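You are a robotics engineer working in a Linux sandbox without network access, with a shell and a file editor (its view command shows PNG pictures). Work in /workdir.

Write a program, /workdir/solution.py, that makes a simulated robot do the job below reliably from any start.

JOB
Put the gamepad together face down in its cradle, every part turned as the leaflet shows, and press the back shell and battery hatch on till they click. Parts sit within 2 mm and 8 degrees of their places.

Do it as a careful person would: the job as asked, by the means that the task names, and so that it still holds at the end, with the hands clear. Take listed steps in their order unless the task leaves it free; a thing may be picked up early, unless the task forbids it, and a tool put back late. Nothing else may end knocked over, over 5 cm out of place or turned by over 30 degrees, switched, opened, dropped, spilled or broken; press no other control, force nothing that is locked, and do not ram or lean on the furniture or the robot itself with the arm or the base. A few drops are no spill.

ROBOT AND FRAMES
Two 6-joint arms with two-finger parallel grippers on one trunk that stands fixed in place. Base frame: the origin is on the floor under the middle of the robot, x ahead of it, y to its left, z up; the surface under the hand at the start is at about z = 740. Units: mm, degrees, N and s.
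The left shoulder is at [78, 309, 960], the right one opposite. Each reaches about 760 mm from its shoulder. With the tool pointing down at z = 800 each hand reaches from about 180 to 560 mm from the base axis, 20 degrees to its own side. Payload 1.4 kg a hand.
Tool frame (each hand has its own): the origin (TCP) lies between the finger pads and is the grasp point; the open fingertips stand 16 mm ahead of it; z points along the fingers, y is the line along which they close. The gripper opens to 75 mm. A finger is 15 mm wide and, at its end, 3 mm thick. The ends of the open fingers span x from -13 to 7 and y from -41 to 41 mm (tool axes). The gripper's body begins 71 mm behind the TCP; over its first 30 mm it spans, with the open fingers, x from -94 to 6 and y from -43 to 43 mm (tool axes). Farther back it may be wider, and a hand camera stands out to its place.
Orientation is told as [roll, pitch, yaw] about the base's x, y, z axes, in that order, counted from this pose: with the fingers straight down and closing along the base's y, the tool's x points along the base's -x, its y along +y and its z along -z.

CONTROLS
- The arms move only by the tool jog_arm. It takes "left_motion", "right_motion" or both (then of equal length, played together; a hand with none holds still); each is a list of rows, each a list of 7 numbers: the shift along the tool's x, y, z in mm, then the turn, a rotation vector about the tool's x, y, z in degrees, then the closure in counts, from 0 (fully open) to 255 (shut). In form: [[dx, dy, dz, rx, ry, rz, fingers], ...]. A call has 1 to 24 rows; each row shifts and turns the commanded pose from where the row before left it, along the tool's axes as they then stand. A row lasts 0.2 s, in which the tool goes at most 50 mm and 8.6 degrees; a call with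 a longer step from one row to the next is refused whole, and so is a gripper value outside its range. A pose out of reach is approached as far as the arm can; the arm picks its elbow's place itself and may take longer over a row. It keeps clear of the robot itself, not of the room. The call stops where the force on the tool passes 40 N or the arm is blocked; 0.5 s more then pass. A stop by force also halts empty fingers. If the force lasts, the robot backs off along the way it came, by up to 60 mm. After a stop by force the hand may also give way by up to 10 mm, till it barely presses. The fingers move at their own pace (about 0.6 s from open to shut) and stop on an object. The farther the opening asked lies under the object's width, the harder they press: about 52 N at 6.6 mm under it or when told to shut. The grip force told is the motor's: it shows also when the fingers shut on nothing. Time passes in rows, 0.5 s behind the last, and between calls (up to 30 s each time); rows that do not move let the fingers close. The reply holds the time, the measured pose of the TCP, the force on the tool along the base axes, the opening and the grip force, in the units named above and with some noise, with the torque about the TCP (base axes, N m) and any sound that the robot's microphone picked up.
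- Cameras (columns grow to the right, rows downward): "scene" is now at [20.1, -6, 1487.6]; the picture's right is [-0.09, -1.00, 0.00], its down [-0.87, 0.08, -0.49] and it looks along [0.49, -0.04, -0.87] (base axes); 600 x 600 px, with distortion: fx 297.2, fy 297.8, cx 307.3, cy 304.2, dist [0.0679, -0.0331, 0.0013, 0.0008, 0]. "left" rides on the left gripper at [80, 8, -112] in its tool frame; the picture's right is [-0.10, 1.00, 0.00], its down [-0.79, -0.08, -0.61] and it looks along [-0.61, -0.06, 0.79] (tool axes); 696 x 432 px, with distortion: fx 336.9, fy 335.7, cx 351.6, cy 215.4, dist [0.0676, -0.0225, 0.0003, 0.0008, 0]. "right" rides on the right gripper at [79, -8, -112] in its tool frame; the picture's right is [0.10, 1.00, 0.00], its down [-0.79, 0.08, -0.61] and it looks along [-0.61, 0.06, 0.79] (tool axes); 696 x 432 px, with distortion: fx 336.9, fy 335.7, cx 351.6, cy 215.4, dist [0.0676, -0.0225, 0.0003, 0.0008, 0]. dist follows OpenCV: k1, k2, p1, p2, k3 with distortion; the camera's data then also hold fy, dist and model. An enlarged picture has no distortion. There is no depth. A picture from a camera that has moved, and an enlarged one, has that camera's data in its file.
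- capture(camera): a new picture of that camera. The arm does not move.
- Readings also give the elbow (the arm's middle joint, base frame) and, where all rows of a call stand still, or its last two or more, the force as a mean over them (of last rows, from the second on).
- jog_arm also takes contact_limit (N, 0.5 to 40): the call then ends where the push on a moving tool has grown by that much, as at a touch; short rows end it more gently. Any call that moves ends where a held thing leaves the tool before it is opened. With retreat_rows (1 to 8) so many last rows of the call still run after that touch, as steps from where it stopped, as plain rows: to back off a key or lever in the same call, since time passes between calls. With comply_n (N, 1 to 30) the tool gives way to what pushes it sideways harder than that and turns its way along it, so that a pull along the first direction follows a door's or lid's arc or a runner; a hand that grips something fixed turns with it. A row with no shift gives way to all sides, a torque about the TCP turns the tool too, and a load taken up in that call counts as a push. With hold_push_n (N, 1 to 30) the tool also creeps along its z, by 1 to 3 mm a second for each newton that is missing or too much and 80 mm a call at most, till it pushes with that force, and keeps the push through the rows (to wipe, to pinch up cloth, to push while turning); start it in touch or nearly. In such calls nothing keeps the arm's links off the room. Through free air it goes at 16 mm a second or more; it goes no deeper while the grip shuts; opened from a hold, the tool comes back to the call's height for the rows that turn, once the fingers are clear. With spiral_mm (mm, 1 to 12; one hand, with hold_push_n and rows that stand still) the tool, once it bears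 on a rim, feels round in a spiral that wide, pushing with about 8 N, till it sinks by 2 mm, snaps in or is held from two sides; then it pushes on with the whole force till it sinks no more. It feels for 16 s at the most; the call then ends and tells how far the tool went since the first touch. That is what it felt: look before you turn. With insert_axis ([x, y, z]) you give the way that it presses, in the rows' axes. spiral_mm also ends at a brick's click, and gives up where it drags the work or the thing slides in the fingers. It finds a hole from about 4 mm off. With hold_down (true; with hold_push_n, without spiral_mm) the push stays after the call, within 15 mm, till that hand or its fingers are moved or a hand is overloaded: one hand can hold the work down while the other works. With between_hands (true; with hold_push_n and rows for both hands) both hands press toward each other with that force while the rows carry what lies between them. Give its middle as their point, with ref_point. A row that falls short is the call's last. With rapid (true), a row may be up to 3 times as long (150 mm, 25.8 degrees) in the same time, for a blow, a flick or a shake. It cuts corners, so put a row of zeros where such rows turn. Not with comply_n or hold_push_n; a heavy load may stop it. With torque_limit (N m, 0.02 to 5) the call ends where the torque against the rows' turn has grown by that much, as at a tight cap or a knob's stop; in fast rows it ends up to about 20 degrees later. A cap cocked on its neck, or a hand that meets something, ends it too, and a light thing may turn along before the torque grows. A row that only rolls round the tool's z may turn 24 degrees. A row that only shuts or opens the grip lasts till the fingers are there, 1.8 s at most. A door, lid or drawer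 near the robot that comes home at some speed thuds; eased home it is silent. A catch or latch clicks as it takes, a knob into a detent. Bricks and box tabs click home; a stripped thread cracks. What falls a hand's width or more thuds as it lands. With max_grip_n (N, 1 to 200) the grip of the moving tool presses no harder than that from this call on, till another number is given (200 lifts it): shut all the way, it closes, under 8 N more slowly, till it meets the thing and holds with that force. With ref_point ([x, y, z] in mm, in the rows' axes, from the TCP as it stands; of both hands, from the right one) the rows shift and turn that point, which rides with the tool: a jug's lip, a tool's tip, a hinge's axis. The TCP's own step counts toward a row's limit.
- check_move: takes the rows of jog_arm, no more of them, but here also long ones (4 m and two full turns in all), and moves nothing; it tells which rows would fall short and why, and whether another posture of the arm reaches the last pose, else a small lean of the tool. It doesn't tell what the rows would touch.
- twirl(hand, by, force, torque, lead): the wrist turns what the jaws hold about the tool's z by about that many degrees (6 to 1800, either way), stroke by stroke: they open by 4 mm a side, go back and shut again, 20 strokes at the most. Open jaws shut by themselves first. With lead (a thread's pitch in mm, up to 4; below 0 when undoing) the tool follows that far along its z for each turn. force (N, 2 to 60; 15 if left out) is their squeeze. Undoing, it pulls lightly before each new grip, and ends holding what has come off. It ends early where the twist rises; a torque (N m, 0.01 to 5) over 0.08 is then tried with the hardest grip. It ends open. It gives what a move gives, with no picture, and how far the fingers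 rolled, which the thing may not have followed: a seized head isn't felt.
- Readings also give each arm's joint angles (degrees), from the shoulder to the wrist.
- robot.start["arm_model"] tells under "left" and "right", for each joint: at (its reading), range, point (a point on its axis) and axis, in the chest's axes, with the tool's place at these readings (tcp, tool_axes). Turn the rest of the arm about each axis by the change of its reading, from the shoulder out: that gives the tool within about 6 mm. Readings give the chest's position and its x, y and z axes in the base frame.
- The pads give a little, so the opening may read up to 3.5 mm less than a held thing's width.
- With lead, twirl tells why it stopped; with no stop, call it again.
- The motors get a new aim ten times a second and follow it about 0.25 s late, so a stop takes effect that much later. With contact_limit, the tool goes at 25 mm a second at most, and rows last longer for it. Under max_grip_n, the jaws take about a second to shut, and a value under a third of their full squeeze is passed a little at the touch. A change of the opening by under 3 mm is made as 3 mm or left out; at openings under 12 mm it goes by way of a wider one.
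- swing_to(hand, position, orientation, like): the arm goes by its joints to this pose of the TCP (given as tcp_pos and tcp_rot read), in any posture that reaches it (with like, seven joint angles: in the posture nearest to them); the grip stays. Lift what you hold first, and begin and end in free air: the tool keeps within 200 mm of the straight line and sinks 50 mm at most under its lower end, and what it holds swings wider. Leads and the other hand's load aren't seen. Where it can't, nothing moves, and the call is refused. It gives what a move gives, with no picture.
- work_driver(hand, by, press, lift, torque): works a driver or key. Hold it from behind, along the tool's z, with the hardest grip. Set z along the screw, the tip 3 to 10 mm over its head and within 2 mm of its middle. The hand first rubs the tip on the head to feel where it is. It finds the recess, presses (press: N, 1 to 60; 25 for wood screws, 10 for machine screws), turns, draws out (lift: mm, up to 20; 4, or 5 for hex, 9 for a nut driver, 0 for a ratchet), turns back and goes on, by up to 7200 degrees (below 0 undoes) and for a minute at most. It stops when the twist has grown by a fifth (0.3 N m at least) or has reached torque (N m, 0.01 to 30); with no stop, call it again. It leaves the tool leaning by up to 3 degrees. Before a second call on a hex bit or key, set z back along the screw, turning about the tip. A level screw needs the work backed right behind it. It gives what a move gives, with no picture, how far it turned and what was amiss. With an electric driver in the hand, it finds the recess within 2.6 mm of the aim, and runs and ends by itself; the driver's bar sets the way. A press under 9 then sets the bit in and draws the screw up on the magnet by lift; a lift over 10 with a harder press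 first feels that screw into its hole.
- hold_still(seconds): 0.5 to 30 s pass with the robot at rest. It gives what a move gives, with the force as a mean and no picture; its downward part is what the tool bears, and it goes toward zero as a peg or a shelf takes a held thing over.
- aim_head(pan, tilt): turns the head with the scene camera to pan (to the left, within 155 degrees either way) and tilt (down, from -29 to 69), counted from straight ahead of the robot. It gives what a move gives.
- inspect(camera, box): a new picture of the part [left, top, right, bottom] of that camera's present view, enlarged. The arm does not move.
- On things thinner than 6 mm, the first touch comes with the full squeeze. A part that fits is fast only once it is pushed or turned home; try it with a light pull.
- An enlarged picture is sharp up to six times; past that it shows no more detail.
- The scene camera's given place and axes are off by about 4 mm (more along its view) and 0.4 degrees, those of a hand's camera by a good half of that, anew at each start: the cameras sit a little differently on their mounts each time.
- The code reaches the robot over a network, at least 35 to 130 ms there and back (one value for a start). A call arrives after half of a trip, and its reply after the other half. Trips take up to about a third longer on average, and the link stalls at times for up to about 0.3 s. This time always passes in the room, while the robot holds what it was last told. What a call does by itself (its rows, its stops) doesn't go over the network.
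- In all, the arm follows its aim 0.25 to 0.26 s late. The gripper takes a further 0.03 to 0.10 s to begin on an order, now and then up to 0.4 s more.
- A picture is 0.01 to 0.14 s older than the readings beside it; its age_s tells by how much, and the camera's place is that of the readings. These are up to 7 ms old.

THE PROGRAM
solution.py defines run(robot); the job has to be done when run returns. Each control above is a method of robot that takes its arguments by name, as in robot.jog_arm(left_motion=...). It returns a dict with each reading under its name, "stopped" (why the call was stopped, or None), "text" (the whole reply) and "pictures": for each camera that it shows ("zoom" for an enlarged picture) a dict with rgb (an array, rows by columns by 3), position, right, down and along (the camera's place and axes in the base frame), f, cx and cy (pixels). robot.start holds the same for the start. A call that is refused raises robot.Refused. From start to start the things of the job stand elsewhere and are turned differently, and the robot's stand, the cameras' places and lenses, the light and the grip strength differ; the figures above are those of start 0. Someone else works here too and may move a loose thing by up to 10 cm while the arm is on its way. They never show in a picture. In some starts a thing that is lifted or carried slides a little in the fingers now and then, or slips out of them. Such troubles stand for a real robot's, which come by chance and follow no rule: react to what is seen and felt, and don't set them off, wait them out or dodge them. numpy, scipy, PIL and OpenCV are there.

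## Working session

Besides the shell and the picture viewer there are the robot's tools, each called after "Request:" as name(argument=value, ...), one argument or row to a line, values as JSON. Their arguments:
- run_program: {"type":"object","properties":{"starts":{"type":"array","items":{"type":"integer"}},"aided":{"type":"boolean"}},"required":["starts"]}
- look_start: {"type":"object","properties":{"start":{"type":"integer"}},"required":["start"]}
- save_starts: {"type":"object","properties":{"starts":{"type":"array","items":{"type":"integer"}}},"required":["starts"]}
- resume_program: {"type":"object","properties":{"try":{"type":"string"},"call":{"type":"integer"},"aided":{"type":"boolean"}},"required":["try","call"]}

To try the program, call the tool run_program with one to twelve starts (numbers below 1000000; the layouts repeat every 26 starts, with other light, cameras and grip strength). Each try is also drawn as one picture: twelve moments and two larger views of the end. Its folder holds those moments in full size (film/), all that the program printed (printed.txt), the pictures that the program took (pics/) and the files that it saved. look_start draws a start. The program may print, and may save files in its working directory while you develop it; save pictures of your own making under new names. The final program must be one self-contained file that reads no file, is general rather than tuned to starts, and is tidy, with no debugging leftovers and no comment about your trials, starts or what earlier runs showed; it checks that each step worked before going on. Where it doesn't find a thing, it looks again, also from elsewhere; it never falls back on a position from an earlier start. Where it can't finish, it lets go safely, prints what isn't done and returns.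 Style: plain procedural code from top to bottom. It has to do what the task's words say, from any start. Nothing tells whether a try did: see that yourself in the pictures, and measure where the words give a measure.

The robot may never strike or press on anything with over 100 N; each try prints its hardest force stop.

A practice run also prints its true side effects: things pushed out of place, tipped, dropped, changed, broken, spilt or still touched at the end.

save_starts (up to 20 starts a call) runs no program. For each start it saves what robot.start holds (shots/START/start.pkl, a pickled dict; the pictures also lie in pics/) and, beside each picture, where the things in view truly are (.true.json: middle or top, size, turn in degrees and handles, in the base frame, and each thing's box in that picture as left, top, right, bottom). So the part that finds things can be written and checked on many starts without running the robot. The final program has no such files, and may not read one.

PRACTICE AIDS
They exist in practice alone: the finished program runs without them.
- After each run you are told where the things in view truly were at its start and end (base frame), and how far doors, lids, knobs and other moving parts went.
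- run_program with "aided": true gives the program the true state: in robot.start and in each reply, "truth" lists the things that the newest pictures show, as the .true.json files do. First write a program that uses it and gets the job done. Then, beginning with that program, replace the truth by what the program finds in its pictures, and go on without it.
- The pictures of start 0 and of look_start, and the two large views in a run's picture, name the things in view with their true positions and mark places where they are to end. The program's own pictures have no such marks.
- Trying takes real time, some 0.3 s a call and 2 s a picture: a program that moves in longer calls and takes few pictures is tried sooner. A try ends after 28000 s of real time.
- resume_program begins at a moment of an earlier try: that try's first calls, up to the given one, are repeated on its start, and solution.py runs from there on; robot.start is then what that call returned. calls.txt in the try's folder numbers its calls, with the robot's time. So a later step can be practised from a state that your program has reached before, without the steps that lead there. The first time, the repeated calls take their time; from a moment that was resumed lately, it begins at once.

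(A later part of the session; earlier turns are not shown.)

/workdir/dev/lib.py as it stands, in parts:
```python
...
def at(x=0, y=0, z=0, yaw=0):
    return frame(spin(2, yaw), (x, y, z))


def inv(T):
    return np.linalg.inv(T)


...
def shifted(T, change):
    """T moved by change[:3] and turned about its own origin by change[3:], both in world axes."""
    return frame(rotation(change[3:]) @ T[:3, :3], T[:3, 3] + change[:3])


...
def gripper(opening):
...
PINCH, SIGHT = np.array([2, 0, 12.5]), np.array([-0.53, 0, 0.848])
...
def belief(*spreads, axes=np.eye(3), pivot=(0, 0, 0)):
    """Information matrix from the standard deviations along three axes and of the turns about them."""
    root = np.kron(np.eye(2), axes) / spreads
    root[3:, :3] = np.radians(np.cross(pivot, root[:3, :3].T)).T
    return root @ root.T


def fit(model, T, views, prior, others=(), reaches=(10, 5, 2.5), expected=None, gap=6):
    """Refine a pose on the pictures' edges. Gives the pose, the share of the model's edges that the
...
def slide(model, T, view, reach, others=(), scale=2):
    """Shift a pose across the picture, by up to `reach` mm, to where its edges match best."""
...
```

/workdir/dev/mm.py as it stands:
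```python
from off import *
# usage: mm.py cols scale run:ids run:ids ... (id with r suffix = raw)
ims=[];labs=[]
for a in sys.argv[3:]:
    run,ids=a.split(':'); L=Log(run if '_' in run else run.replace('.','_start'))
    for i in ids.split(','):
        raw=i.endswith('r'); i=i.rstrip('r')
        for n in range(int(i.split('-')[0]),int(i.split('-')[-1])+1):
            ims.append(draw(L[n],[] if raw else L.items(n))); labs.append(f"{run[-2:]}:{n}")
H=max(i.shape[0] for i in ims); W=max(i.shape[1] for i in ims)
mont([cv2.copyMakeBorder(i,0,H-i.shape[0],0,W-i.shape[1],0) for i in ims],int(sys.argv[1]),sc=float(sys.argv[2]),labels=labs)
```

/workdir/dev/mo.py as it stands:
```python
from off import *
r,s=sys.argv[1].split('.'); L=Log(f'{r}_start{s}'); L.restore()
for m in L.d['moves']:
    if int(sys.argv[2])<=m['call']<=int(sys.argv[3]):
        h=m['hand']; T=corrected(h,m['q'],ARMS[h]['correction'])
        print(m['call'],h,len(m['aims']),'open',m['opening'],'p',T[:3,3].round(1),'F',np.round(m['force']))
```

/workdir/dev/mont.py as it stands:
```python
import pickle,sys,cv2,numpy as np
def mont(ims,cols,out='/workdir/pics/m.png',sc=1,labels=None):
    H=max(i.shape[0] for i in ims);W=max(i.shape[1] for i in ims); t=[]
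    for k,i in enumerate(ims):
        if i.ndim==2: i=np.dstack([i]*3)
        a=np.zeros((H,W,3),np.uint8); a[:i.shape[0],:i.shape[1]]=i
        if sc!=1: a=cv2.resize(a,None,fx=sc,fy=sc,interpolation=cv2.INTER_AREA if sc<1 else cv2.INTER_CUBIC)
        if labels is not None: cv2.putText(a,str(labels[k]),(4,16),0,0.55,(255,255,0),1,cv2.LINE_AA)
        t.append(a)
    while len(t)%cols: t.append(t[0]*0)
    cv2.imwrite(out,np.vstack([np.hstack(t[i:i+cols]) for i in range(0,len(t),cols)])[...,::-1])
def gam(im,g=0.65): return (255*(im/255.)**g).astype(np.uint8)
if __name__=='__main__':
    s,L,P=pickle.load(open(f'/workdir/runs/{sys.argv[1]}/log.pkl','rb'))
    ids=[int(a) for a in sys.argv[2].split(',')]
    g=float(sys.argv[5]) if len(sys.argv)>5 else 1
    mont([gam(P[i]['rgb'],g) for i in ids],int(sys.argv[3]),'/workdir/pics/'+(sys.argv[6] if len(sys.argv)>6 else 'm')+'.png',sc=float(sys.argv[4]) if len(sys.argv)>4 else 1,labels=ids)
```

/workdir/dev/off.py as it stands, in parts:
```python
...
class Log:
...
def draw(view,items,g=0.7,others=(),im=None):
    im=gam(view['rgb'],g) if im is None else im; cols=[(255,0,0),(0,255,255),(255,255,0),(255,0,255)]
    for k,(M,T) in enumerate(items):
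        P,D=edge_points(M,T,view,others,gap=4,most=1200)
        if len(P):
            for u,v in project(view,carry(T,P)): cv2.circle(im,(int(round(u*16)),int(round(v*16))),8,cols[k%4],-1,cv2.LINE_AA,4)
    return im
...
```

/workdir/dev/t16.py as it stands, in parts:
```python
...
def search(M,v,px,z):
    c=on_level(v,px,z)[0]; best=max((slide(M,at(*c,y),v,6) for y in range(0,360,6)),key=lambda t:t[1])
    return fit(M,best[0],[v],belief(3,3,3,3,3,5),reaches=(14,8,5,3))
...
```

```bash
cd /workdir; grep -v "candidate\|  step" runs/042_start33/notes.txt | awk '{c=substr($1,2)+0; if (c>=356) print}' | cut -c1-200 | head -50; cd dev; python3 mm.py 5 0.45 042.33:43r,44r,47r,48r,51r,52r,54r,55r,56r,57r,58r,59r,141r,142r,145r
```

```text
c356   flat scores=[0.51] free=0.56 tilt=[0.41 -1.46 0] dz=[-1.2] chosen=757.05
c356 examine green button #145 score=0.56 off=[-0.24 -2.1 -0.64 -10.55 0.62 -2.62] T=[391.25 246.77 757.05 -0 0.02 -2.38] up=[-0 -0 1]
c356 plan green button left True cost=2.90 pick=0.54 lift=2.50 width=13.20 q=[-1.03 39.36 103.9 44.23 96.51 -43.26] lean=[10.02 0.01]
c359   tumbled score=0.47 other=0.48
c359   flat scores=[0.45] free=0.47 tilt=[-0.04 -1.13 0] dz=[-0.63] chosen=757.05
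c359 examine green button #146 score=0.47 off=[-0.33 0.05 0 -0 0 1.79] T=[390.92 246.82 757.05 -0.01 0.02 -0.6] up=[-0 -0 1]
c359 plan green button left True cost=3.00 pick=0.63 lift=2.50 width=13.20 q=[-0.77 39 104.55 43.76 96.7 -44.79] lean=[10.02 0.01]
c364 before closing #147 off=[-0.81 -0.18 -0.59 -0.01 0.34 -0.19] gap=26.80
c365 closed 0.00 13.20 force=41.50
c368 TROUBLE the fingers did not close on the green button
c373   tumbled score=0.27 other=0.27
c373 examine green button #148 score=0.27 off=[3.44 -12.46 0.53 79.75 -50.04 -42.94] T=[394.36 234.37 757.58 80.06 -49.64 -43.38] up=[0.07 1 -0.02]
c376   tumbled score=0.44 other=0.43
c376 examine green button #149 score=0.44 off=[3.88 -9.59 -0.68 79.05 11.07 59.45] T=[394.8 237.23 756.37 78.9 11.49 58.97] up=[0.43 0.87 0.25]
c376 plan green button left False cost=15.74 pick=2.38 lift=2.46 width=13.20 q=[-18.94 53.84 82.34 63.26 82.97 28.13] lean=[20.43 -3.25]
c380 examine green button #150 score=0.56 off=[-0.98 -2.17 0.01 -1.65 1.57 -0.54] T=[393.82 235.06 756.38 78.23 13.07 57.1] up=[0.4 0.88 0.25]
c380 plan green button left False cost=16.18 pick=2.82 lift=1.32 width=13.20 q=[-18.63 54.47 81.21 64.54 84.63 29.64] lean=[20.19 -5.52]
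c391 before closing #151 off=[0.16 -0.25 -0.08 -0.22 0.15 0.22] gap=25.70
c392 closed 12.10 13.20 force=8.20
c394 held #152 score=0.57 off=[0.25 -0.83 -0.67 0.33 1.07 -0.38] free=0.60 slid=[0.21 -0.87 -0.28 0.57 4.05 -0.25]
c394 NOT DONE
c394 put down cost=13.54 pose=[386.48 246.17 757.05 0 0 165] lift=0.30 tilt=0
c397 held #153 score=0.36 off=[0.22 -0.83 -0.6 0.29 0.78 -0.36] free=0.40 slid=[0.42 -0.86 -0.58 0.52 4.53 -0.68]
c397   sink 10.29
c398   sink 0.12
c404   flat scores=[0.62] free=0.65 tilt=[-0.61 -1.32 0] dz=[-0.7] chosen=757.05
c404 examine green button #154 score=0.65 off=[0.65 2.92 -0.42 -0.48 0.18 -170.97] T=[384.76 249.24 757.05 0.01 0.01 -6.06] up=[-0 0 1]
c404 plan green button left True cost=2.93 pick=0.56 lift=2.50 width=13.20 q=[-19.24 37.12 107.87 41.75 82.68 46.36] lean=[10.01 -0.01]
c407   flat scores=[0.64] free=0.67 tilt=[-0.62 -0.66 0] dz=[-0.86] chosen=757.05
c407 examine green button #155 score=0.67 off=[0.56 -0.29 0 0.01 -0 -7.48] T=[385.31 248.95 757.05 0.02 0.01 -13.54] up=[-0 0 1]
c407 plan green button left True cost=3.00 pick=0.64 lift=2.50 width=13.20 q=[-18.2 38.52 105.35 43.66 83.46 39.89] lean=[10.02 0]
c414 before closing #156 off=[0.39 0.14 0.7 0.07 0 -0.02] gap=26.80
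c415 closed 0.00 13.20 force=43.80
c418 TROUBLE the fingers did not close on the green button
c436   flat scores=[0.53] free=0.54 tilt=[-0.76 -0.7 0] dz=[1.19] chosen=757.05
c436 examine green button #168 score=0.54 off=[3.28 -1.25 -0.01 0.18 -0.11 2.35] T=[385.48 252.4 757.05 -0.01 0.01 4.23] up=[-0 -0 1]
c436 plan green button left True cost=2.90 pick=0.53 lift=2.50 width=13.20 q=[3.77 31.04 118.72 33.05 99.32 -75.29] lean=[10.01 0]
c439   tumbled score=0.50 other=0.50
c439   flat scores=[0.49] free=0.50 tilt=[-0.68 -1.82 0] dz=[1.62] chosen=757.05
c439 examine green button #169 score=0.50 off=[-0.14 0.34 0 -0.01 0.01 -6.49] T=[385.34 252.73 757.05 -0.02 0.01 -2.26] up=[-0 -0 1]
c439 plan green button left True cost=2.95 pick=0.58 lift=2.50 width=13.20 q=[3.39 32.48 116.2 35.14 98.99 -69.11] lean=[10.02 0.01]
c445 before closing #170 off=[0.05 0.13 0.35 0.12 0.28 1.01] gap=26.60
c446 closed 0.00 13.20 force=0.00
c449 TROUBLE the fingers did not close on the green button
c455   tumbled score=0.35 other=0.33
c455   flat scores=[0.37] free=0.35 tilt=[1.81 -4.3 0] dz=[0.11] chosen=756.58
c455 examine green button #171 score=0.35 off=[10.26 -3.35 -0.47 94.31 39.59 83.76] T=[395.6 249.38 756.58 93 41.22 82.17] up=[0.5 0.87 -0]
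c457   tumbled score=0.30 other=0.30
c457 examine green button #172 score=0.30 off=[-3.48 -0.18 0.35 -30.14 3.01 1.32] T=[392.12 249.2 756.94 71.33 59.96 62.88] up=[-0 1 0.05]
c471   tumbled score=0.14 other=0.15
```

View /workdir/pics/m.png

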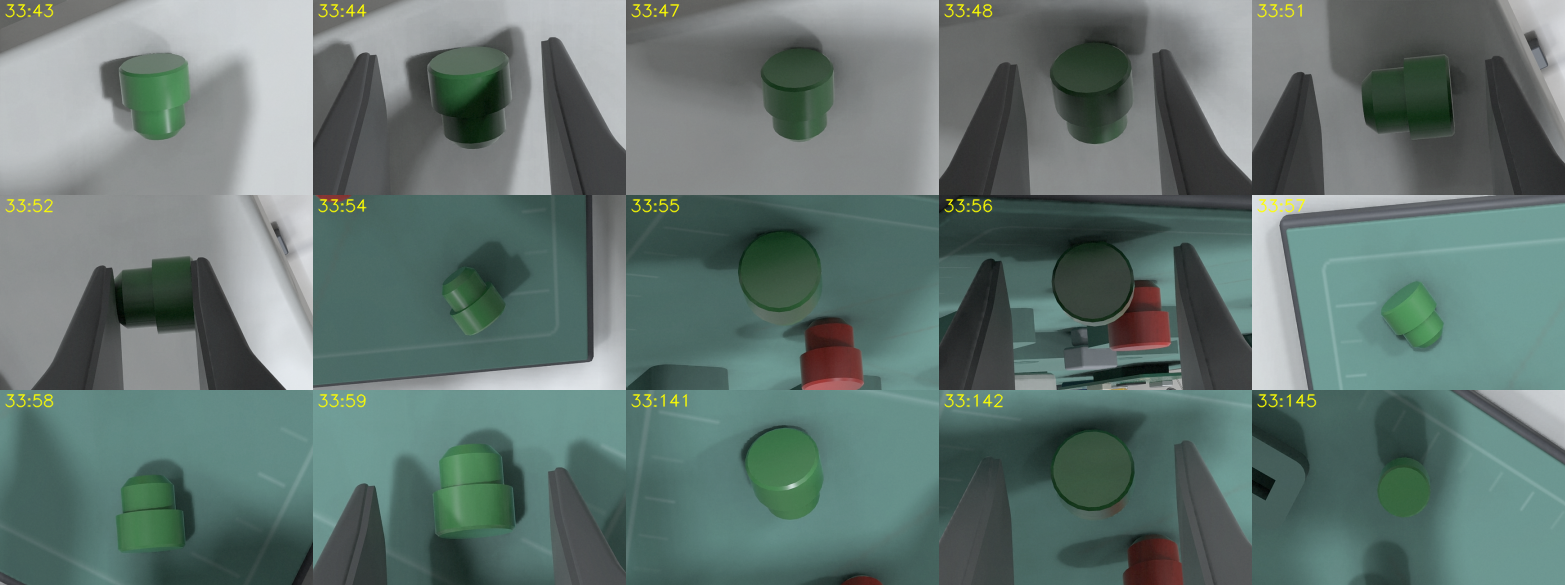

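```bash
cd /workdir; grep "calibrated\|mount\|solved" runs/042_start33/notes.txt | cut -c1-260 | awk 'NR==1 || /calibrated/ || /mount/'; python3 dev/mo.py 042.33 358 368; python3 dev/mo.py 042.33 405 418;  cd dev; python3 mm.py 5 0.45 042.33:145,146,147,148,149,151,152,154,155,156,168,169,170,171,172
```

```text
c9 mount left #2 support=0.42 T=[-0.27 1.21 0.78 0.01 -0.01 0.02]
c26 calibrated left correction=[-0.22 0.61 -0.42 0.77 0.22 -0.14 0 0.04 0.06 0.39 0.92 0.77 12.2 2.84 -4.8 -0.01 -1.02 -0 -4.2 0.64 0.53 0.25 0.01 -0]
c31 mount right #12 support=0.77 T=[1.82 -1.3 -0.94 0.06 -0.01 -0.03]
c48 calibrated right correction=[-0.15 0.08 -0.61 5.35 -1.6 -3.54 0 0.04 0.06 0.4 0.96 0.77 26.4 -0.73 -7.14 0 -0.62 -0 -1.28 0.29 -0.18 -0.2 -0.24 -0]
358 left 1 open 74.8 p [394.3 249.7 803.9] F [-1. -0.  1.]
360 left 1 open 26.8 p [394.1 249.2 803.6] F [-2. -1.  2.]
361 left 7 open 26.8 p [395.  249.2 789.2] F [ 0. -0.  3.]
362 left 6 open 26.8 p [395.4 249.5 778.1] F [ 0. -1.  2.]
363 left 6 open 26.8 p [393.1 249.5 774.4] F [-4.  0.  1.]
365 left 1 open 0.0 p [396.1 247.9 776.5] F [0. 0. 3.]
366 left 3 open 16.9 p [395.2 247.9 775.9] F [-0.  0.  1.]
367 left 7 open 16.9 p [395.4 247.7 805.7] F [ 0. -1. -4.]
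368 left 1 open 74.8 p [395.5 247.7 805.9] F [ 0. -0. -3.]
405 left 7 open 74.8 p [387.1 244.8 805.5] F [-1.  1.  4.]
406 left 1 open 74.8 p [387.1 244.8 805.5] F [-1.  0.  3.]
408 left 1 open 26.8 p [386.4 245.5 803.8] F [ 1. -1.  2.]
409 left 7 open 26.8 p [386.9 245.7 789.2] F [-2.  0.  2.]
410 left 7 open 26.8 p [390.4 244.7 777.9] F [1. 1. 3.]
411 left 4 open 26.8 p [388.9 245.2 778.6] F [-1. -0.  0.]
412 left 4 open 26.8 p [389.7 244.9 778.3] F [-1.  0. -1.]
413 left 6 open 26.8 p [387.9 245.5 775.7] F [-4.  1.  3.]
415 left 1 open 0.0 p [387.5 246.7 777. ] F [1. 0. 3.]
416 left 3 open 16.9 p [388.4 246.3 776.3] F [-3. -0.  2.]
417 left 7 open 16.9 p [388.  246.3 805.3] F [-0. -0. -4.]
418 left 1 open 74.6 p [388.7 246.  806.6] F [-1. -0. -2.]
```

View /workdir/pics/m.png

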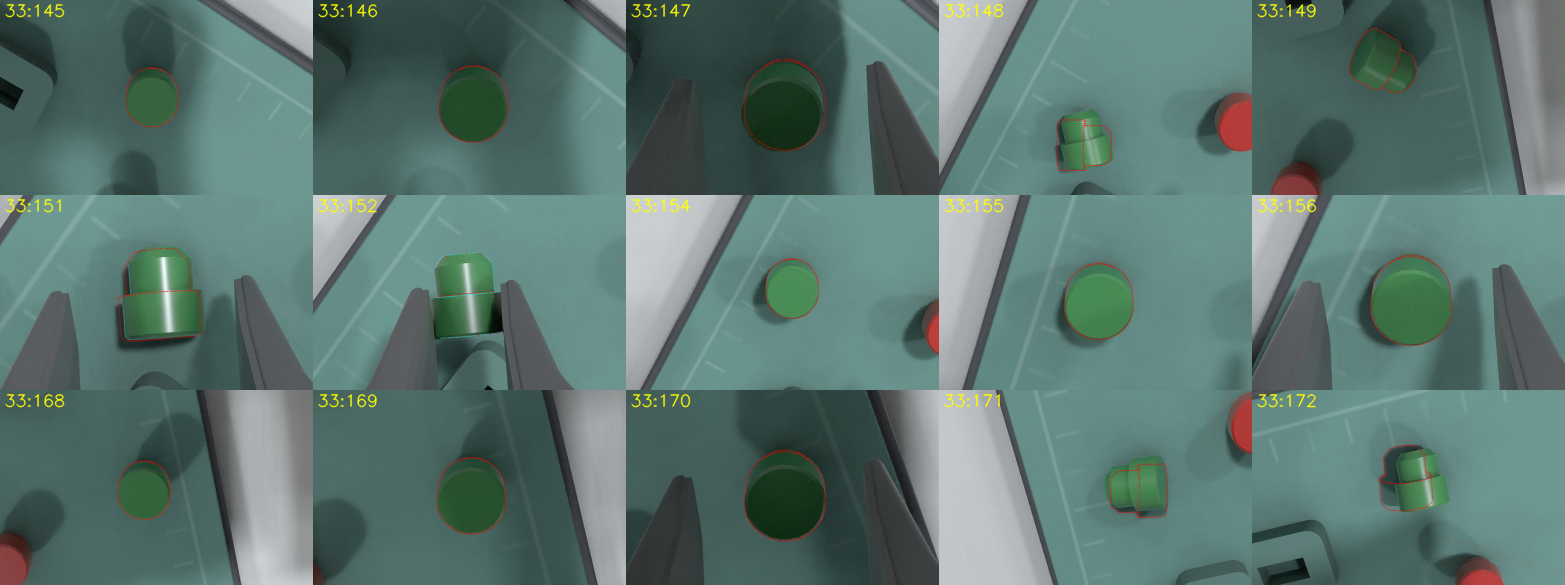

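```bash
cd /workdir; for d in runs/04[02]_* runs/03[0-9]_*; do [ -f $d/notes.txt ] || continue; python3 - $d <<'EOF'
import sys,re
d=sys.argv[1]; out=[]
for l in open(d+'/notes.txt'):
    if ' mount ' in l: out.append(l.split()[2][0]+' s'+re.search(r'support=(\S+)',l)[1]+' '+' '.join(re.search(r'T=\[(.*?)\]',l)[1].split()[:3]))
    if ' calibrated ' in l: out.append('tip '+' '.join(re.search(r'correction=\[(.*?)\]',l)[1].split()[18:21])+' |')
if out: print(d[5:],*out)
EOF
done; cat dev/mm.py
```

```text
040_start25 l s0.49 -0.64 1.14 0.38 tip -3.96 -0.81 0.41 | r s0.78 0.9 4.21 0.95 tip -0.97 0.64 -0.58 |
040_start26 l s0.75 -3.55 -3.14 4.88 tip -0.92 0.04 -0.37 | r s0.78 -2.11 -2.93 3.77 tip -1.1 0.35 -0.55 |
040_start27 l s0.73 -0.96 0.14 -0.96 tip -1.19 0.03 -0.75 | r s0.81 -1.58 0.98 -1.4 tip -1.05 0.27 -0.57 |
040_start28 l s0.79 -0.85 1.12 -6.03 tip -0.86 0.3 -0.65 | r s0.79 -0.65 1.23 -2.42 tip -0.67 -0 -0.73 |
040_start29 l s0.78 -3.26 0.57 -1.24 tip -0.83 0.6 -0.43 | r s0.82 -4.8 -5.1 -2.85 tip -1.05 0.18 -0.78 |
040_start30 l s0.78 0.17 -0.31 -1.01 tip -1.19 -0 -0.43 | r s0.76 -1.58 1.33 2.2 tip -1.34 0.25 -0.73 |
040_start31 l s0.80 1.27 0.64 -3.87 tip -1.09 0.2 -0.54 | r s0.80 -3.34 1.17 1.19 tip -1.25 0.2 -0.6 |
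040_start32 l s0.77 -0.58 -0.36 -1.23 tip -1.27 0.15 -0.72 | r s0.77 1.04 -0.9 -0.34 tip -1.28 0.05 -0.79 |
040_start39 l s0.78 0.33 1.25 -5.05 tip -1.11 0.05 -0.5 | r s0.79 -2.41 -3.11 -2.14 tip -1.18 0.42 -0.77 |
040_start40 l s0.70 1.38 1.2 0.37 tip -0.74 0.11 -0.91 | r s0.77 -2.71 0.26 0.48 tip -0.83 0.19 -0.9 |
040_start49 l s0.78 -4.11 -0.59 -1.95 tip -0.87 0.27 -0.6 | r s0.77 -0.47 0.16 -4.22 tip -1.14 0.32 -0.8 |
040_start50 l s0.74 -1.31 2.35 1.83 tip -1.05 0.09 -0.53 | r s0.78 1.25 0.96 2.18 tip -1.22 0.76 -0.36 |
042_start33 l s0.42 -0.27 1.21 0.78 tip -4.2 0.64 0.53 | r s0.77 1.82 -1.3 -0.94 tip -1.28 0.29 -0.18 |
042_start34 l s0.77 0.53 -0.83 -4.62 tip -1.24 0.23 -0.58 | r s0.77 0.95 0.77 -3.32 tip -1.04 0.38 -0.65 |
042_start35 l s0.76 -0.98 -2.03 1.11 tip -1.29 0.19 -0.48 | r s0.77 -1.38 0.74 0.98 tip -1.23 0.69 -0.49 |
042_start36 l s0.77 -5.73 0.33 3.41 tip -0.93 -0.02 -0.62 | r s0.77 -0.43 0.08 -2.84 tip -1.02 0.23 -0.6 |
042_start37 l s0.72 1.2 -3.03 0.27 tip -1.01 0.02 -0.47 | r s0.73 -3.72 -0 3.9 tip -1.22 0.15 -0.89 |
042_start38 l s0.77 -0.42 1.64 -1.71 tip -1.2 0.23 -0.45 | r s0.79 -0.89 0.31 1.64 tip -1.2 0.05 -0.73 |
042_start41 l s0.80 -5.7 -0.85 -0.18 tip -1.04 0.2 -0.73 | r s0.79 2.89 -1.6 -2.85 tip -1.27 0.39 -0.66 |
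042_start42 l s0.74 2.08 -1.27 -4.07 tip -0.99 -0.04 -0.68 | r s0.77 -0.7 -2.79 -2.12 tip -1.07 0.68 -0.64 |
042_start43 l s0.67 -1.88 2.1 0.04 tip -1.34 0.21 -0.36 | r s0.79 0.9 1.85 -0.75 tip -1.25 0.38 -0.52 |
042_start44 l s0.73 -2.18 2.82 0.24 tip -1.04 -0.01 -0.73 | r s0.75 -2.44 2.99 3.57 tip -0.91 0.49 -0.68 |
042_start51 l s0.77 0.48 1.88 -3.96 tip -1.11 0.35 -0.89 | r s0.77 0.77 1.02 -1.22 tip -0.94 0.4 -0.66 |
042_start76 l s0.72 -0.7 1.57 -1.77 tip -1.23 0 -0.5 | r s0.80 -4.81 2.98 0.81 tip -1.17 0.85 -0.29 |
032_start1 l s0.71 -0.68 0.93 -1.24 tip -0.96 0.23 -0.72 | r s0.80 -2.09 2.17 -1.86 tip -0.85 0.54 -0.37 |
032_start10 l s0.74 0.68 0.18 -0.98 tip -0.94 0.46 -0.69 | r s0.79 -0.09 1.64 -2.56 tip -0.93 1.02 -0.49 |
032_start11 l s0.72 0.52 -0.92 -0.89 tip -1.04 -0.16 -0.53 | r s0.74 -1.09 -2.35 -2.62 tip -0.87 -1.53 -0.78 |
032_start12 l s0.79 -3.08 1.31 -0.23 tip -1.49 0.85 -0.37 | r s0.81 -2.02 1.45 1.7 tip -2.23 -0.03 -0.41 |
032_start2 l s0.78 -1.41 1.13 -1.12 tip -1.09 1.01 -0.68 | r s0.82 -1.06 -0.47 -1.21 tip -1.28 0.61 -0.53 |
032_start3 l s0.72 -1.47 0.65 -1.88 tip -0.43 0.46 -0.39 | r s0.75 0.57 1.92 -3.81 tip -0.85 1.13 -0.67 |
032_start4 l s0.70 0.79 -1.38 0.72 tip -0.95 -0.58 -0.56 | r s0.75 -0.09 1.16 4.27 tip -1.4 -1.05 -0.76 |
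032_start5 l s0.80 -0.1 4.48 -3.84 tip -1.53 0.67 -0.72 | r s0.78 -0.49 0.85 4.3 tip -1.86 0.08 -0.24 |
032_start6 l s0.78 -1.22 2.16 0.03 tip -1.1 0.5 -0.71 | r s0.76 -2.86 -0.03 1.25 tip -1.56 0.99 -0.63 |
032_start7 l s0.77 -1.93 -0.12 -0.12 tip -0.76 -0.44 -0.54 | r s0.78 -1.23 -2.95 -2.38 tip -0.5 0.01 -0.23 |
032_start8 l s0.78 -2.71 0.41 2.12 tip -1.75 -0.13 -0.45 | r s0.75 -3.81 -4.08 3.51 tip -1.82 -0.91 -0.55 |
032_start9 l s0.76 0.95 -0.76 -2.74 tip -0.95 0.53 -0.56 | r s0.79 0.61 1.84 -0.41 tip -1.06 2.45 -0.46 |
034_start1 l s0.71 -0.69 0.93 -1.26 tip -0.99 0.25 -0.65 | r s0.80 -2.08 2.17 -1.86 tip -0.8 0.45 -0.36 |
034_start3 l s0.73 -1.46 0.65 -1.88 tip -0.4 0.67 -0.47 | r s0.75 0.57 1.92 -3.82 tip -0.95 1.07 -0.68 |
034_start5 l s0.81 -0.09 4.48 -3.85 tip -1.5 0.71 -0.62 | r s0.77 -0.49 0.85 4.27 tip -1.83 0.23 -0.29 |
034_start8 l s0.78 -2.71 0.41 2.12 tip -1.62 -0.13 -0.51 | r s0.76 -3.82 -4.08 3.53 tip -1.87 -1.05 -0.56 |
036_start13 l s0.77 0.1 0.72 -1.41 tip -0.42 -0.03 -0.54 | r s0.76 3.4 1.35 0.93 tip -0.42 1.05 -0.53 |
036_start14 l s0.73 0.33 2.37 -5.03 tip -0.54 0.3 -0.75 | r s0.80 -0.08 1.81 -2.75 tip -0.96 1.04 -0.74 |
036_start15 l s0.80 -1.17 -0.03 -0.58 tip -1.07 0.01 -0.62 | r s0.78 -2.85 -2.78 4.15 tip -0.66 0.87 -0.55 |
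036_start16 l s0.78 -5.04 1.59 2.28 tip -0.74 0.53 -0.87 | r s0.79 -1.67 1.29 0.15 tip -1.11 1.59 -0.65 |
036_start17 l s0.68 -3.05 -0.87 1.44 tip -0.77 -0.07 -0.67 | r s0.80 0.05 -2.11 -1.31 tip -0.19 -0.52 -0.54 |
036_start18 l s0.70 1.66 -0.53 -2.88 tip -1.39 0.11 -0.61 | r s0.79 -3.59 -3.1 -1.4 tip -1.45 -0.81 -0.38 |
036_start19 l s0.68 -1.27 -0.59 1.27 tip -1.23 0.46 -0.7 | r s0.75 -4.59 0.59 -0.76 tip -1.59 1.06 -0.64 |
036_start20 l s0.78 -4.11 -1.7 3.27 tip -0.95 0.52 -0.64 | r s0.80 0.13 1.84 -0.57 tip -1.04 1.05 -0.54 |
036_start21 l s0.77 -0.05 1.94 0.76 tip -1.14 0.64 -0.65 | r s0.81 -2.28 2.15 -1.55 tip -1.63 0.96 -0.39 |
036_start22 l s0.77 0.05 0.09 -1.8 tip -1.39 -0.35 -0.73 | r s0.77 -1.36 -1.57 2.01 tip -1.24 -0.91 -0.71 |
036_start23 l s0.80 -1.72 -1.25 -2.54 tip -1.41 0.5 -0.56 | r s0.78 -1.08 1.64 -1.97 tip -1.77 0.34 -0.48 |
036_start24 l s0.69 -0.7 0.29 -2.61 tip -1.49 -0.64 -0.53 | r s0.79 -1.09 -1.15 2.04 tip -1.8 -0.53 -0.18 |
from off import *
# usage: mm.py cols scale run:ids run:ids ... (id with r suffix = raw)
ims=[];labs=[]
for a in sys.argv[3:]:
    run,ids=a.split(':'); L=Log(run if '_' in run else run.replace('.','_start'))
    for i in ids.split(','):
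        raw=i.endswith('r'); i=i.rstrip('r')
        for n in range(int(i.split('-')[0]),int(i.split('-')[-1])+1):
            ims.append(draw(L[n],[] if raw else L.items(n))); labs.append(f"{run[-2:]}:{n}")
H=max(i.shape[0] for i in ims); W=max(i.shape[1] for i in ims)
mont([cv2.copyMakeBorder(i,0,H-i.shape[0],0,W-i.shape[1],0) for i in ims],int(sys.argv[1]),sc=float(sys.argv[2]),labels=labs)
```

```bash
cd /workdir/dev; sed -n 1,40p off.py | cut -c1-200; cat > mt.py <<'EOF'
from off import *
import glob,re,pickle,sys
ims=[];labs=[]
for run in ('040_start25','042_start33','042_start43'):
    L=Log(run); l=[l for l in open(f'../runs/{run}/notes.txt') if ' mount left' in l][0]
    n=int(re.search(r'#(\d+)',l)[1]); T=np.array(list(map(float,re.search(r'T=\[(.*?)\]',l)[1].split())))
    v=L[n]; v['pose']=inv(v['tool'])@v['pose']; v['blockers']=[]
    ims.append(draw(v,[(gripper(v['opening']),shifted(at(),T))])); labs.append(run)
mont(ims,3,sc=0.9,labels=labs)
EOF
python3 mt.py
```

```text
import os; os.environ['OMP_NUM_THREADS']=os.environ['OPENBLAS_NUM_THREADS']='1'
import lib, pickle, glob, json, sys, time
from lib import *
from mont import mont, gam
np.set_printoptions(precision=2,suppress=True,linewidth=220)
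for f in glob.glob('/workdir/pics/m*.png'): os.remove(f) if time.time()-os.path.getmtime(f)>45 else 0
def rundir(run): return run if run.startswith('/') else sorted(glob.glob(f'/workdir/runs/{run}*'))[0]
class Log:
    def __init__(s,run):
        s.dir=rundir(run); s.d=pickle.load(open(s.dir+'/log.pkl','rb')); s.views=s.d['views']; s.notes=s.d['notes']; s.files=sorted(glob.glob(s.dir+'/pics/*_zoom.png'),key=lambda f:int(os.path.basenam
    def __getitem__(s,n):
        v=dict(s.views[n]); v['rgb']=cv2.imread(s.files[n])[...,::-1].copy()
        v['blockers']=[(gripper(v['opening']),v['tool'])] if 'tool' in v else []
        return v
    def items(s,n):
        M={'shell':SHELL,'holes':SHELL_HOLES,**{k:v['model'] for k,v in getattr(lib,'KINDS',{}).items()}}
        return [(M[name],T) for m,w,its in s.notes if m==n for name,T in its if name in M]
    def restore(s):
        for h,a in s.d['arms'].items(): ARMS[h]=dict(a,held=None)
        STATION.update(s.d['station'])
def draw(view,items,g=0.7,others=(),im=None):
    im=gam(view['rgb'],g) if im is None else im; cols=[(255,0,0),(0,255,255),(255,255,0),(255,0,255)]
    for k,(M,T) in enumerate(items):
        P,D=edge_points(M,T,view,others,gap=4,most=1200)
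        if len(P):
            for u,v in project(view,carry(T,P)): cv2.circle(im,(int(round(u*16)),int(round(v*16))),8,cols[k%4],-1,cv2.LINE_AA,4)
    return im
def p6(T): return np.r_[T[:3,3],rotvec(T[:3,:3])]
def ortho(view,T,z,xr,yr,s=5,g=0.6,grid=10):
    """x up, y left"""
    xs=np.arange(xr[1],xr[0],-1/s); ys=np.arange(yr[1],yr[0],-1/s); Y,X=np.meshgrid(ys,xs)
    uv=project(view,carry(T,np.c_[X.ravel(),Y.ravel(),np.full(X.size,z)])).reshape(*X.shape,2).astype(np.float32)
    im=gam(cv2.remap(view['rgb'],uv,None,cv2.INTER_CUBIC),g)
    for x in range(int(np.ceil(xr[0]/grid))*grid,xr[1],grid):
        for y in range(int(np.ceil(yr[0]/grid))*grid,yr[1],grid):
            cv2.drawMarker(im,(int((yr[1]-y)*s),int((xr[1]-x)*s)),(255,0,0) if x and y else (0,255,255),cv2.MARKER_CROSS,5)
    return im
if __name__=='__main__':
    L=Log(sys.argv[1]); ids=[]
    for a in sys.argv[2].split(','): ids+=list(range(int(a.split('-')[0]),int(a.split('-')[-1])+1))
```

View /workdir/pics/m.png

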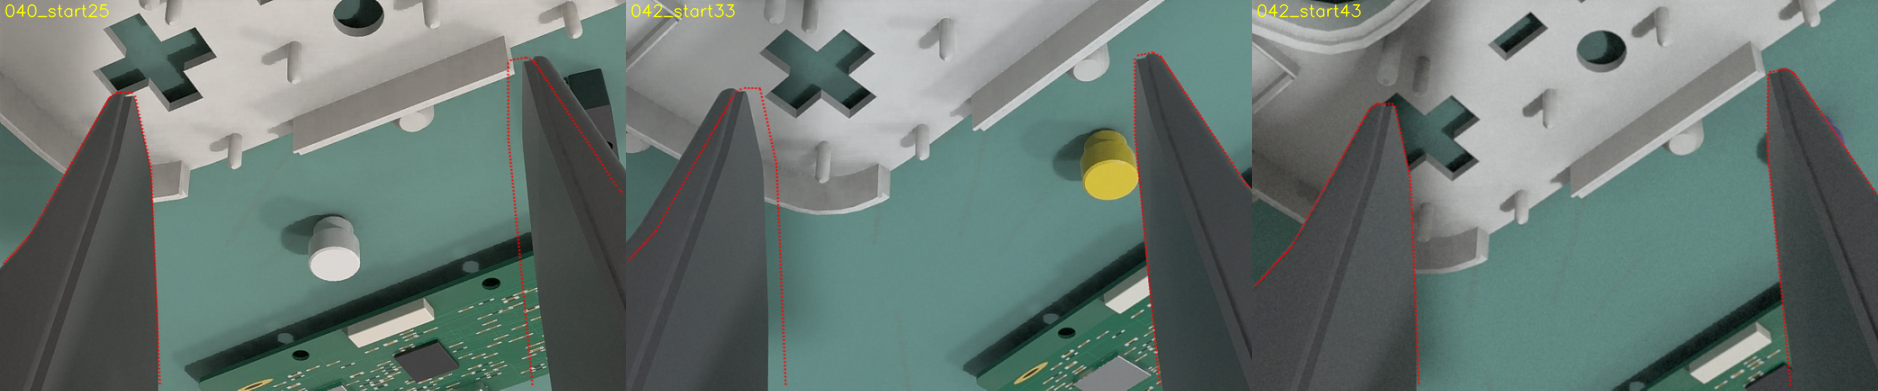

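```bash
cd /workdir/dev; cat > mt2.py <<'EOF'
from off import *
import glob,re,pickle,sys
for d in sorted(glob.glob('../runs/04[02]_*'))+sorted(glob.glob('../runs/03[26]_*')):
    run=d.split('/')[-1]; L=Log(run); out=[]
    for l in open(d+'/notes.txt'):
        if ' mount ' not in l: continue
        n=int(re.search(r'#(\d+)',l)[1]); T0=np.array(list(map(float,re.search(r'T=\[(.*?)\]',l)[1].split())))
        v=L[n]; v['pose']=inv(v['tool'])@v['pose']; v['blockers']=[]
        model, prior = gripper(v['opening']), belief(2.5, 2.5, 2.5, 0.2, 0.2, 0.2)
        starts = [slide(model, at(*SIGHT * k), v, 8)[0] for k in range(-12, 13, 4)]
        fits = [fit(model, at(*T[:3, 3]), [v], prior, reaches=(14, 8, 4, 2.5), expected=at()) for T in starts]
        T, support, _ = max(fits, key=lambda f: f[1])
        good=[f for f in fits if f[1]>support-0.1]
        out.append(f"{support:.2f} n{len(good)} d={T[:3,3]-T0[:3]} sp={np.ptp([f[0][:3,3] for f in good],axis=0).max():.2f}")
    print(run,*out)
EOF
python3 mt2.py
```

```text
040_start25 0.79 n3 d=[ 2.72  1.11 -4.73] sp=0.00 0.78 n4 d=[-0. -0. -0.] sp=0.00
040_start26 0.75 n4 d=[ 0. -0.  0.] sp=0.00 0.78 n4 d=[ 0.  0. -0.] sp=0.03
040_start27 0.73 n3 d=[0. 0. 0.] sp=0.00 0.81 n3 d=[-0.  0.  0.] sp=0.00
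040_start28 0.79 n4 d=[ 0. -0. -0.] sp=0.00 0.79 n3 d=[0. 0. 0.] sp=0.00
040_start29 0.78 n3 d=[ 0.  0. -0.] sp=0.00 0.82 n4 d=[0. 0. 0.] sp=0.00
040_start30 0.78 n4 d=[-0.    0.   -0.01] sp=0.00 0.76 n5 d=[ 0. -0.  0.] sp=0.05
040_start31 0.80 n4 d=[-0. -0. -0.] sp=0.00 0.80 n3 d=[-0.  0. -0.] sp=0.00
040_start32 0.77 n3 d=[0.   0.   0.01] sp=0.00 0.77 n4 d=[-0.01 -0.   -0.01] sp=0.01
040_start39 0.78 n4 d=[-0. -0.  0.] sp=0.00 0.79 n3 d=[-0.  0. -0.] sp=0.00
040_start40 0.70 n3 d=[-0.  0. -0.] sp=0.00 0.77 n4 d=[0. 0. 0.] sp=0.05
040_start49 0.78 n3 d=[-0. -0.  0.] sp=0.00 0.77 n4 d=[-0.    0.   -0.01] sp=0.00
040_start50 0.74 n3 d=[-0.  0. -0.] sp=0.00 0.78 n3 d=[-0.  0. -0.] sp=0.00
042_start33 0.75 n3 d=[ 2.79 -0.66 -4.76] sp=0.00 0.77 n4 d=[ 0.   -0.   -0.01] sp=0.07
042_start34 0.77 n4 d=[ 0.01  0.01 -0.01] sp=0.02 0.77 n4 d=[ 0. -0.  0.] sp=0.09
042_start35 0.76 n4 d=[ 0.  0. -0.] sp=0.09 0.77 n4 d=[-0. -0. -0.] sp=0.00
042_start36 0.77 n4 d=[-0.  0.  0.] sp=0.00 0.77 n4 d=[-0.  0.  0.] sp=0.00
042_start37 0.73 n4 d=[-0.    0.   -0.02] sp=0.02 0.73 n4 d=[ 0. -0.  0.] sp=0.05
042_start38 0.77 n4 d=[-0.  0. -0.] sp=0.00 0.79 n4 d=[-0. -0.  0.] sp=0.04
042_start41 0.80 n3 d=[-0. -0. -0.] sp=0.00 0.79 n4 d=[ 0. -0.  0.] sp=0.00
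042_start42 0.74 n4 d=[ 0.01  0.01 -0.03] sp=0.03 0.77 n3 d=[0.02 0.01 0.02] sp=0.02
042_start43 0.67 n2 d=[ 0. -0.  0.] sp=0.00 0.79 n2 d=[-0. -0.  0.] sp=0.00
042_start44 0.74 n4 d=[ 0.   -0.   -0.01] sp=0.00 0.75 n4 d=[-0. -0.  0.] sp=0.00
042_start51 0.77 n4 d=[ 0.    0.   -0.01] sp=0.13 0.77 n4 d=[ 0.01 -0.   -0.  ] sp=0.00
042_start76 0.72 n3 d=[ 0. -0.  0.] sp=0.00 0.80 n3 d=[-0.  0.  0.] sp=0.00
032_start1 0.71 n4 d=[-0. -0.  0.] sp=0.01 0.80 n4 d=[-0. -0.  0.] sp=0.06
032_start10 0.74 n2 d=[-0. -0.  0.] sp=0.00 0.79 n4 d=[-0.01 -0.   -0.01] sp=0.01
032_start11 0.72 n3 d=[ 0.  0. -0.] sp=0.00 0.74 n4 d=[ 0. -0.  0.] sp=0.00
032_start12 0.79 n4 d=[ 0. -0. -0.] sp=0.00 0.81 n5 d=[-0.  0.  0.] sp=0.01
032_start2 0.78 n3 d=[ 0.  0. -0.] sp=0.01 0.82 n3 d=[0. 0. 0.] sp=0.00
032_start3 0.72 n3 d=[0. 0. 0.] sp=0.00 0.75 n3 d=[-0. -0.  0.] sp=0.00
032_start4 0.70 n3 d=[ 0.  0. -0.] sp=0.01 0.75 n4 d=[-0.  0.  0.] sp=0.00
032_start5 0.80 n4 d=[ 0. -0. -0.] sp=0.02 0.78 n4 d=[-0. -0. -0.] sp=0.06
032_start6 0.78 n3 d=[-0.01 -0.    0.01] sp=0.01 0.76 n5 d=[ 0. -0. -0.] sp=0.02
032_start7 0.78 n3 d=[-0.   -0.   -0.01] sp=0.01 0.78 n3 d=[0. 0. 0.] sp=0.00
032_start8 0.78 n4 d=[ 0. -0.  0.] sp=0.02 0.75 n4 d=[ 0. -0.  0.] sp=0.00
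032_start9 0.76 n3 d=[0. 0. 0.] sp=0.00 0.79 n4 d=[-0.  0.  0.] sp=0.00
036_start13 0.77 n4 d=[-0. -0.  0.] sp=0.00 0.76 n3 d=[0. 0. 0.] sp=0.00
036_start14 0.73 n4 d=[-0.  0. -0.] sp=0.00 0.80 n4 d=[-0.  0. -0.] sp=0.01
036_start15 0.80 n3 d=[0. 0. 0.] sp=0.00 0.78 n4 d=[-0.  0. -0.] sp=0.00
036_start16 0.78 n4 d=[-0. -0. -0.] sp=0.01 0.79 n3 d=[ 0. -0.  0.] sp=0.00
036_start17 0.68 n2 d=[-0. -0.  0.] sp=0.00 0.80 n2 d=[0. 0. 0.] sp=0.00
036_start18 0.70 n3 d=[-0. -0. -0.] sp=0.00 0.79 n3 d=[ 0.   -0.    0.01] sp=0.00
036_start19 0.68 n2 d=[ 0.  0. -0.] sp=0.01 0.75 n4 d=[-0. -0. -0.] sp=0.00
036_start20 0.78 n4 d=[-0.  0. -0.] sp=0.00 0.80 n3 d=[-0.    0.   -0.01] sp=0.00
036_start21 0.77 n3 d=[-0.  0.  0.] sp=0.00 0.81 n4 d=[ 0. -0. -0.] sp=0.05
036_start22 0.77 n4 d=[ 0.01  0.   -0.  ] sp=0.01 0.77 n3 d=[-0. -0.  0.] sp=0.00
036_start23 0.80 n2 d=[ 0. -0. -0.] sp=0.00 0.78 n3 d=[-0.   -0.    0.01] sp=0.00
036_start24 0.69 n4 d=[-0.05  0.01 -0.04] sp=0.09 0.79 n4 d=[ 0.  0. -0.] sp=0.08
```

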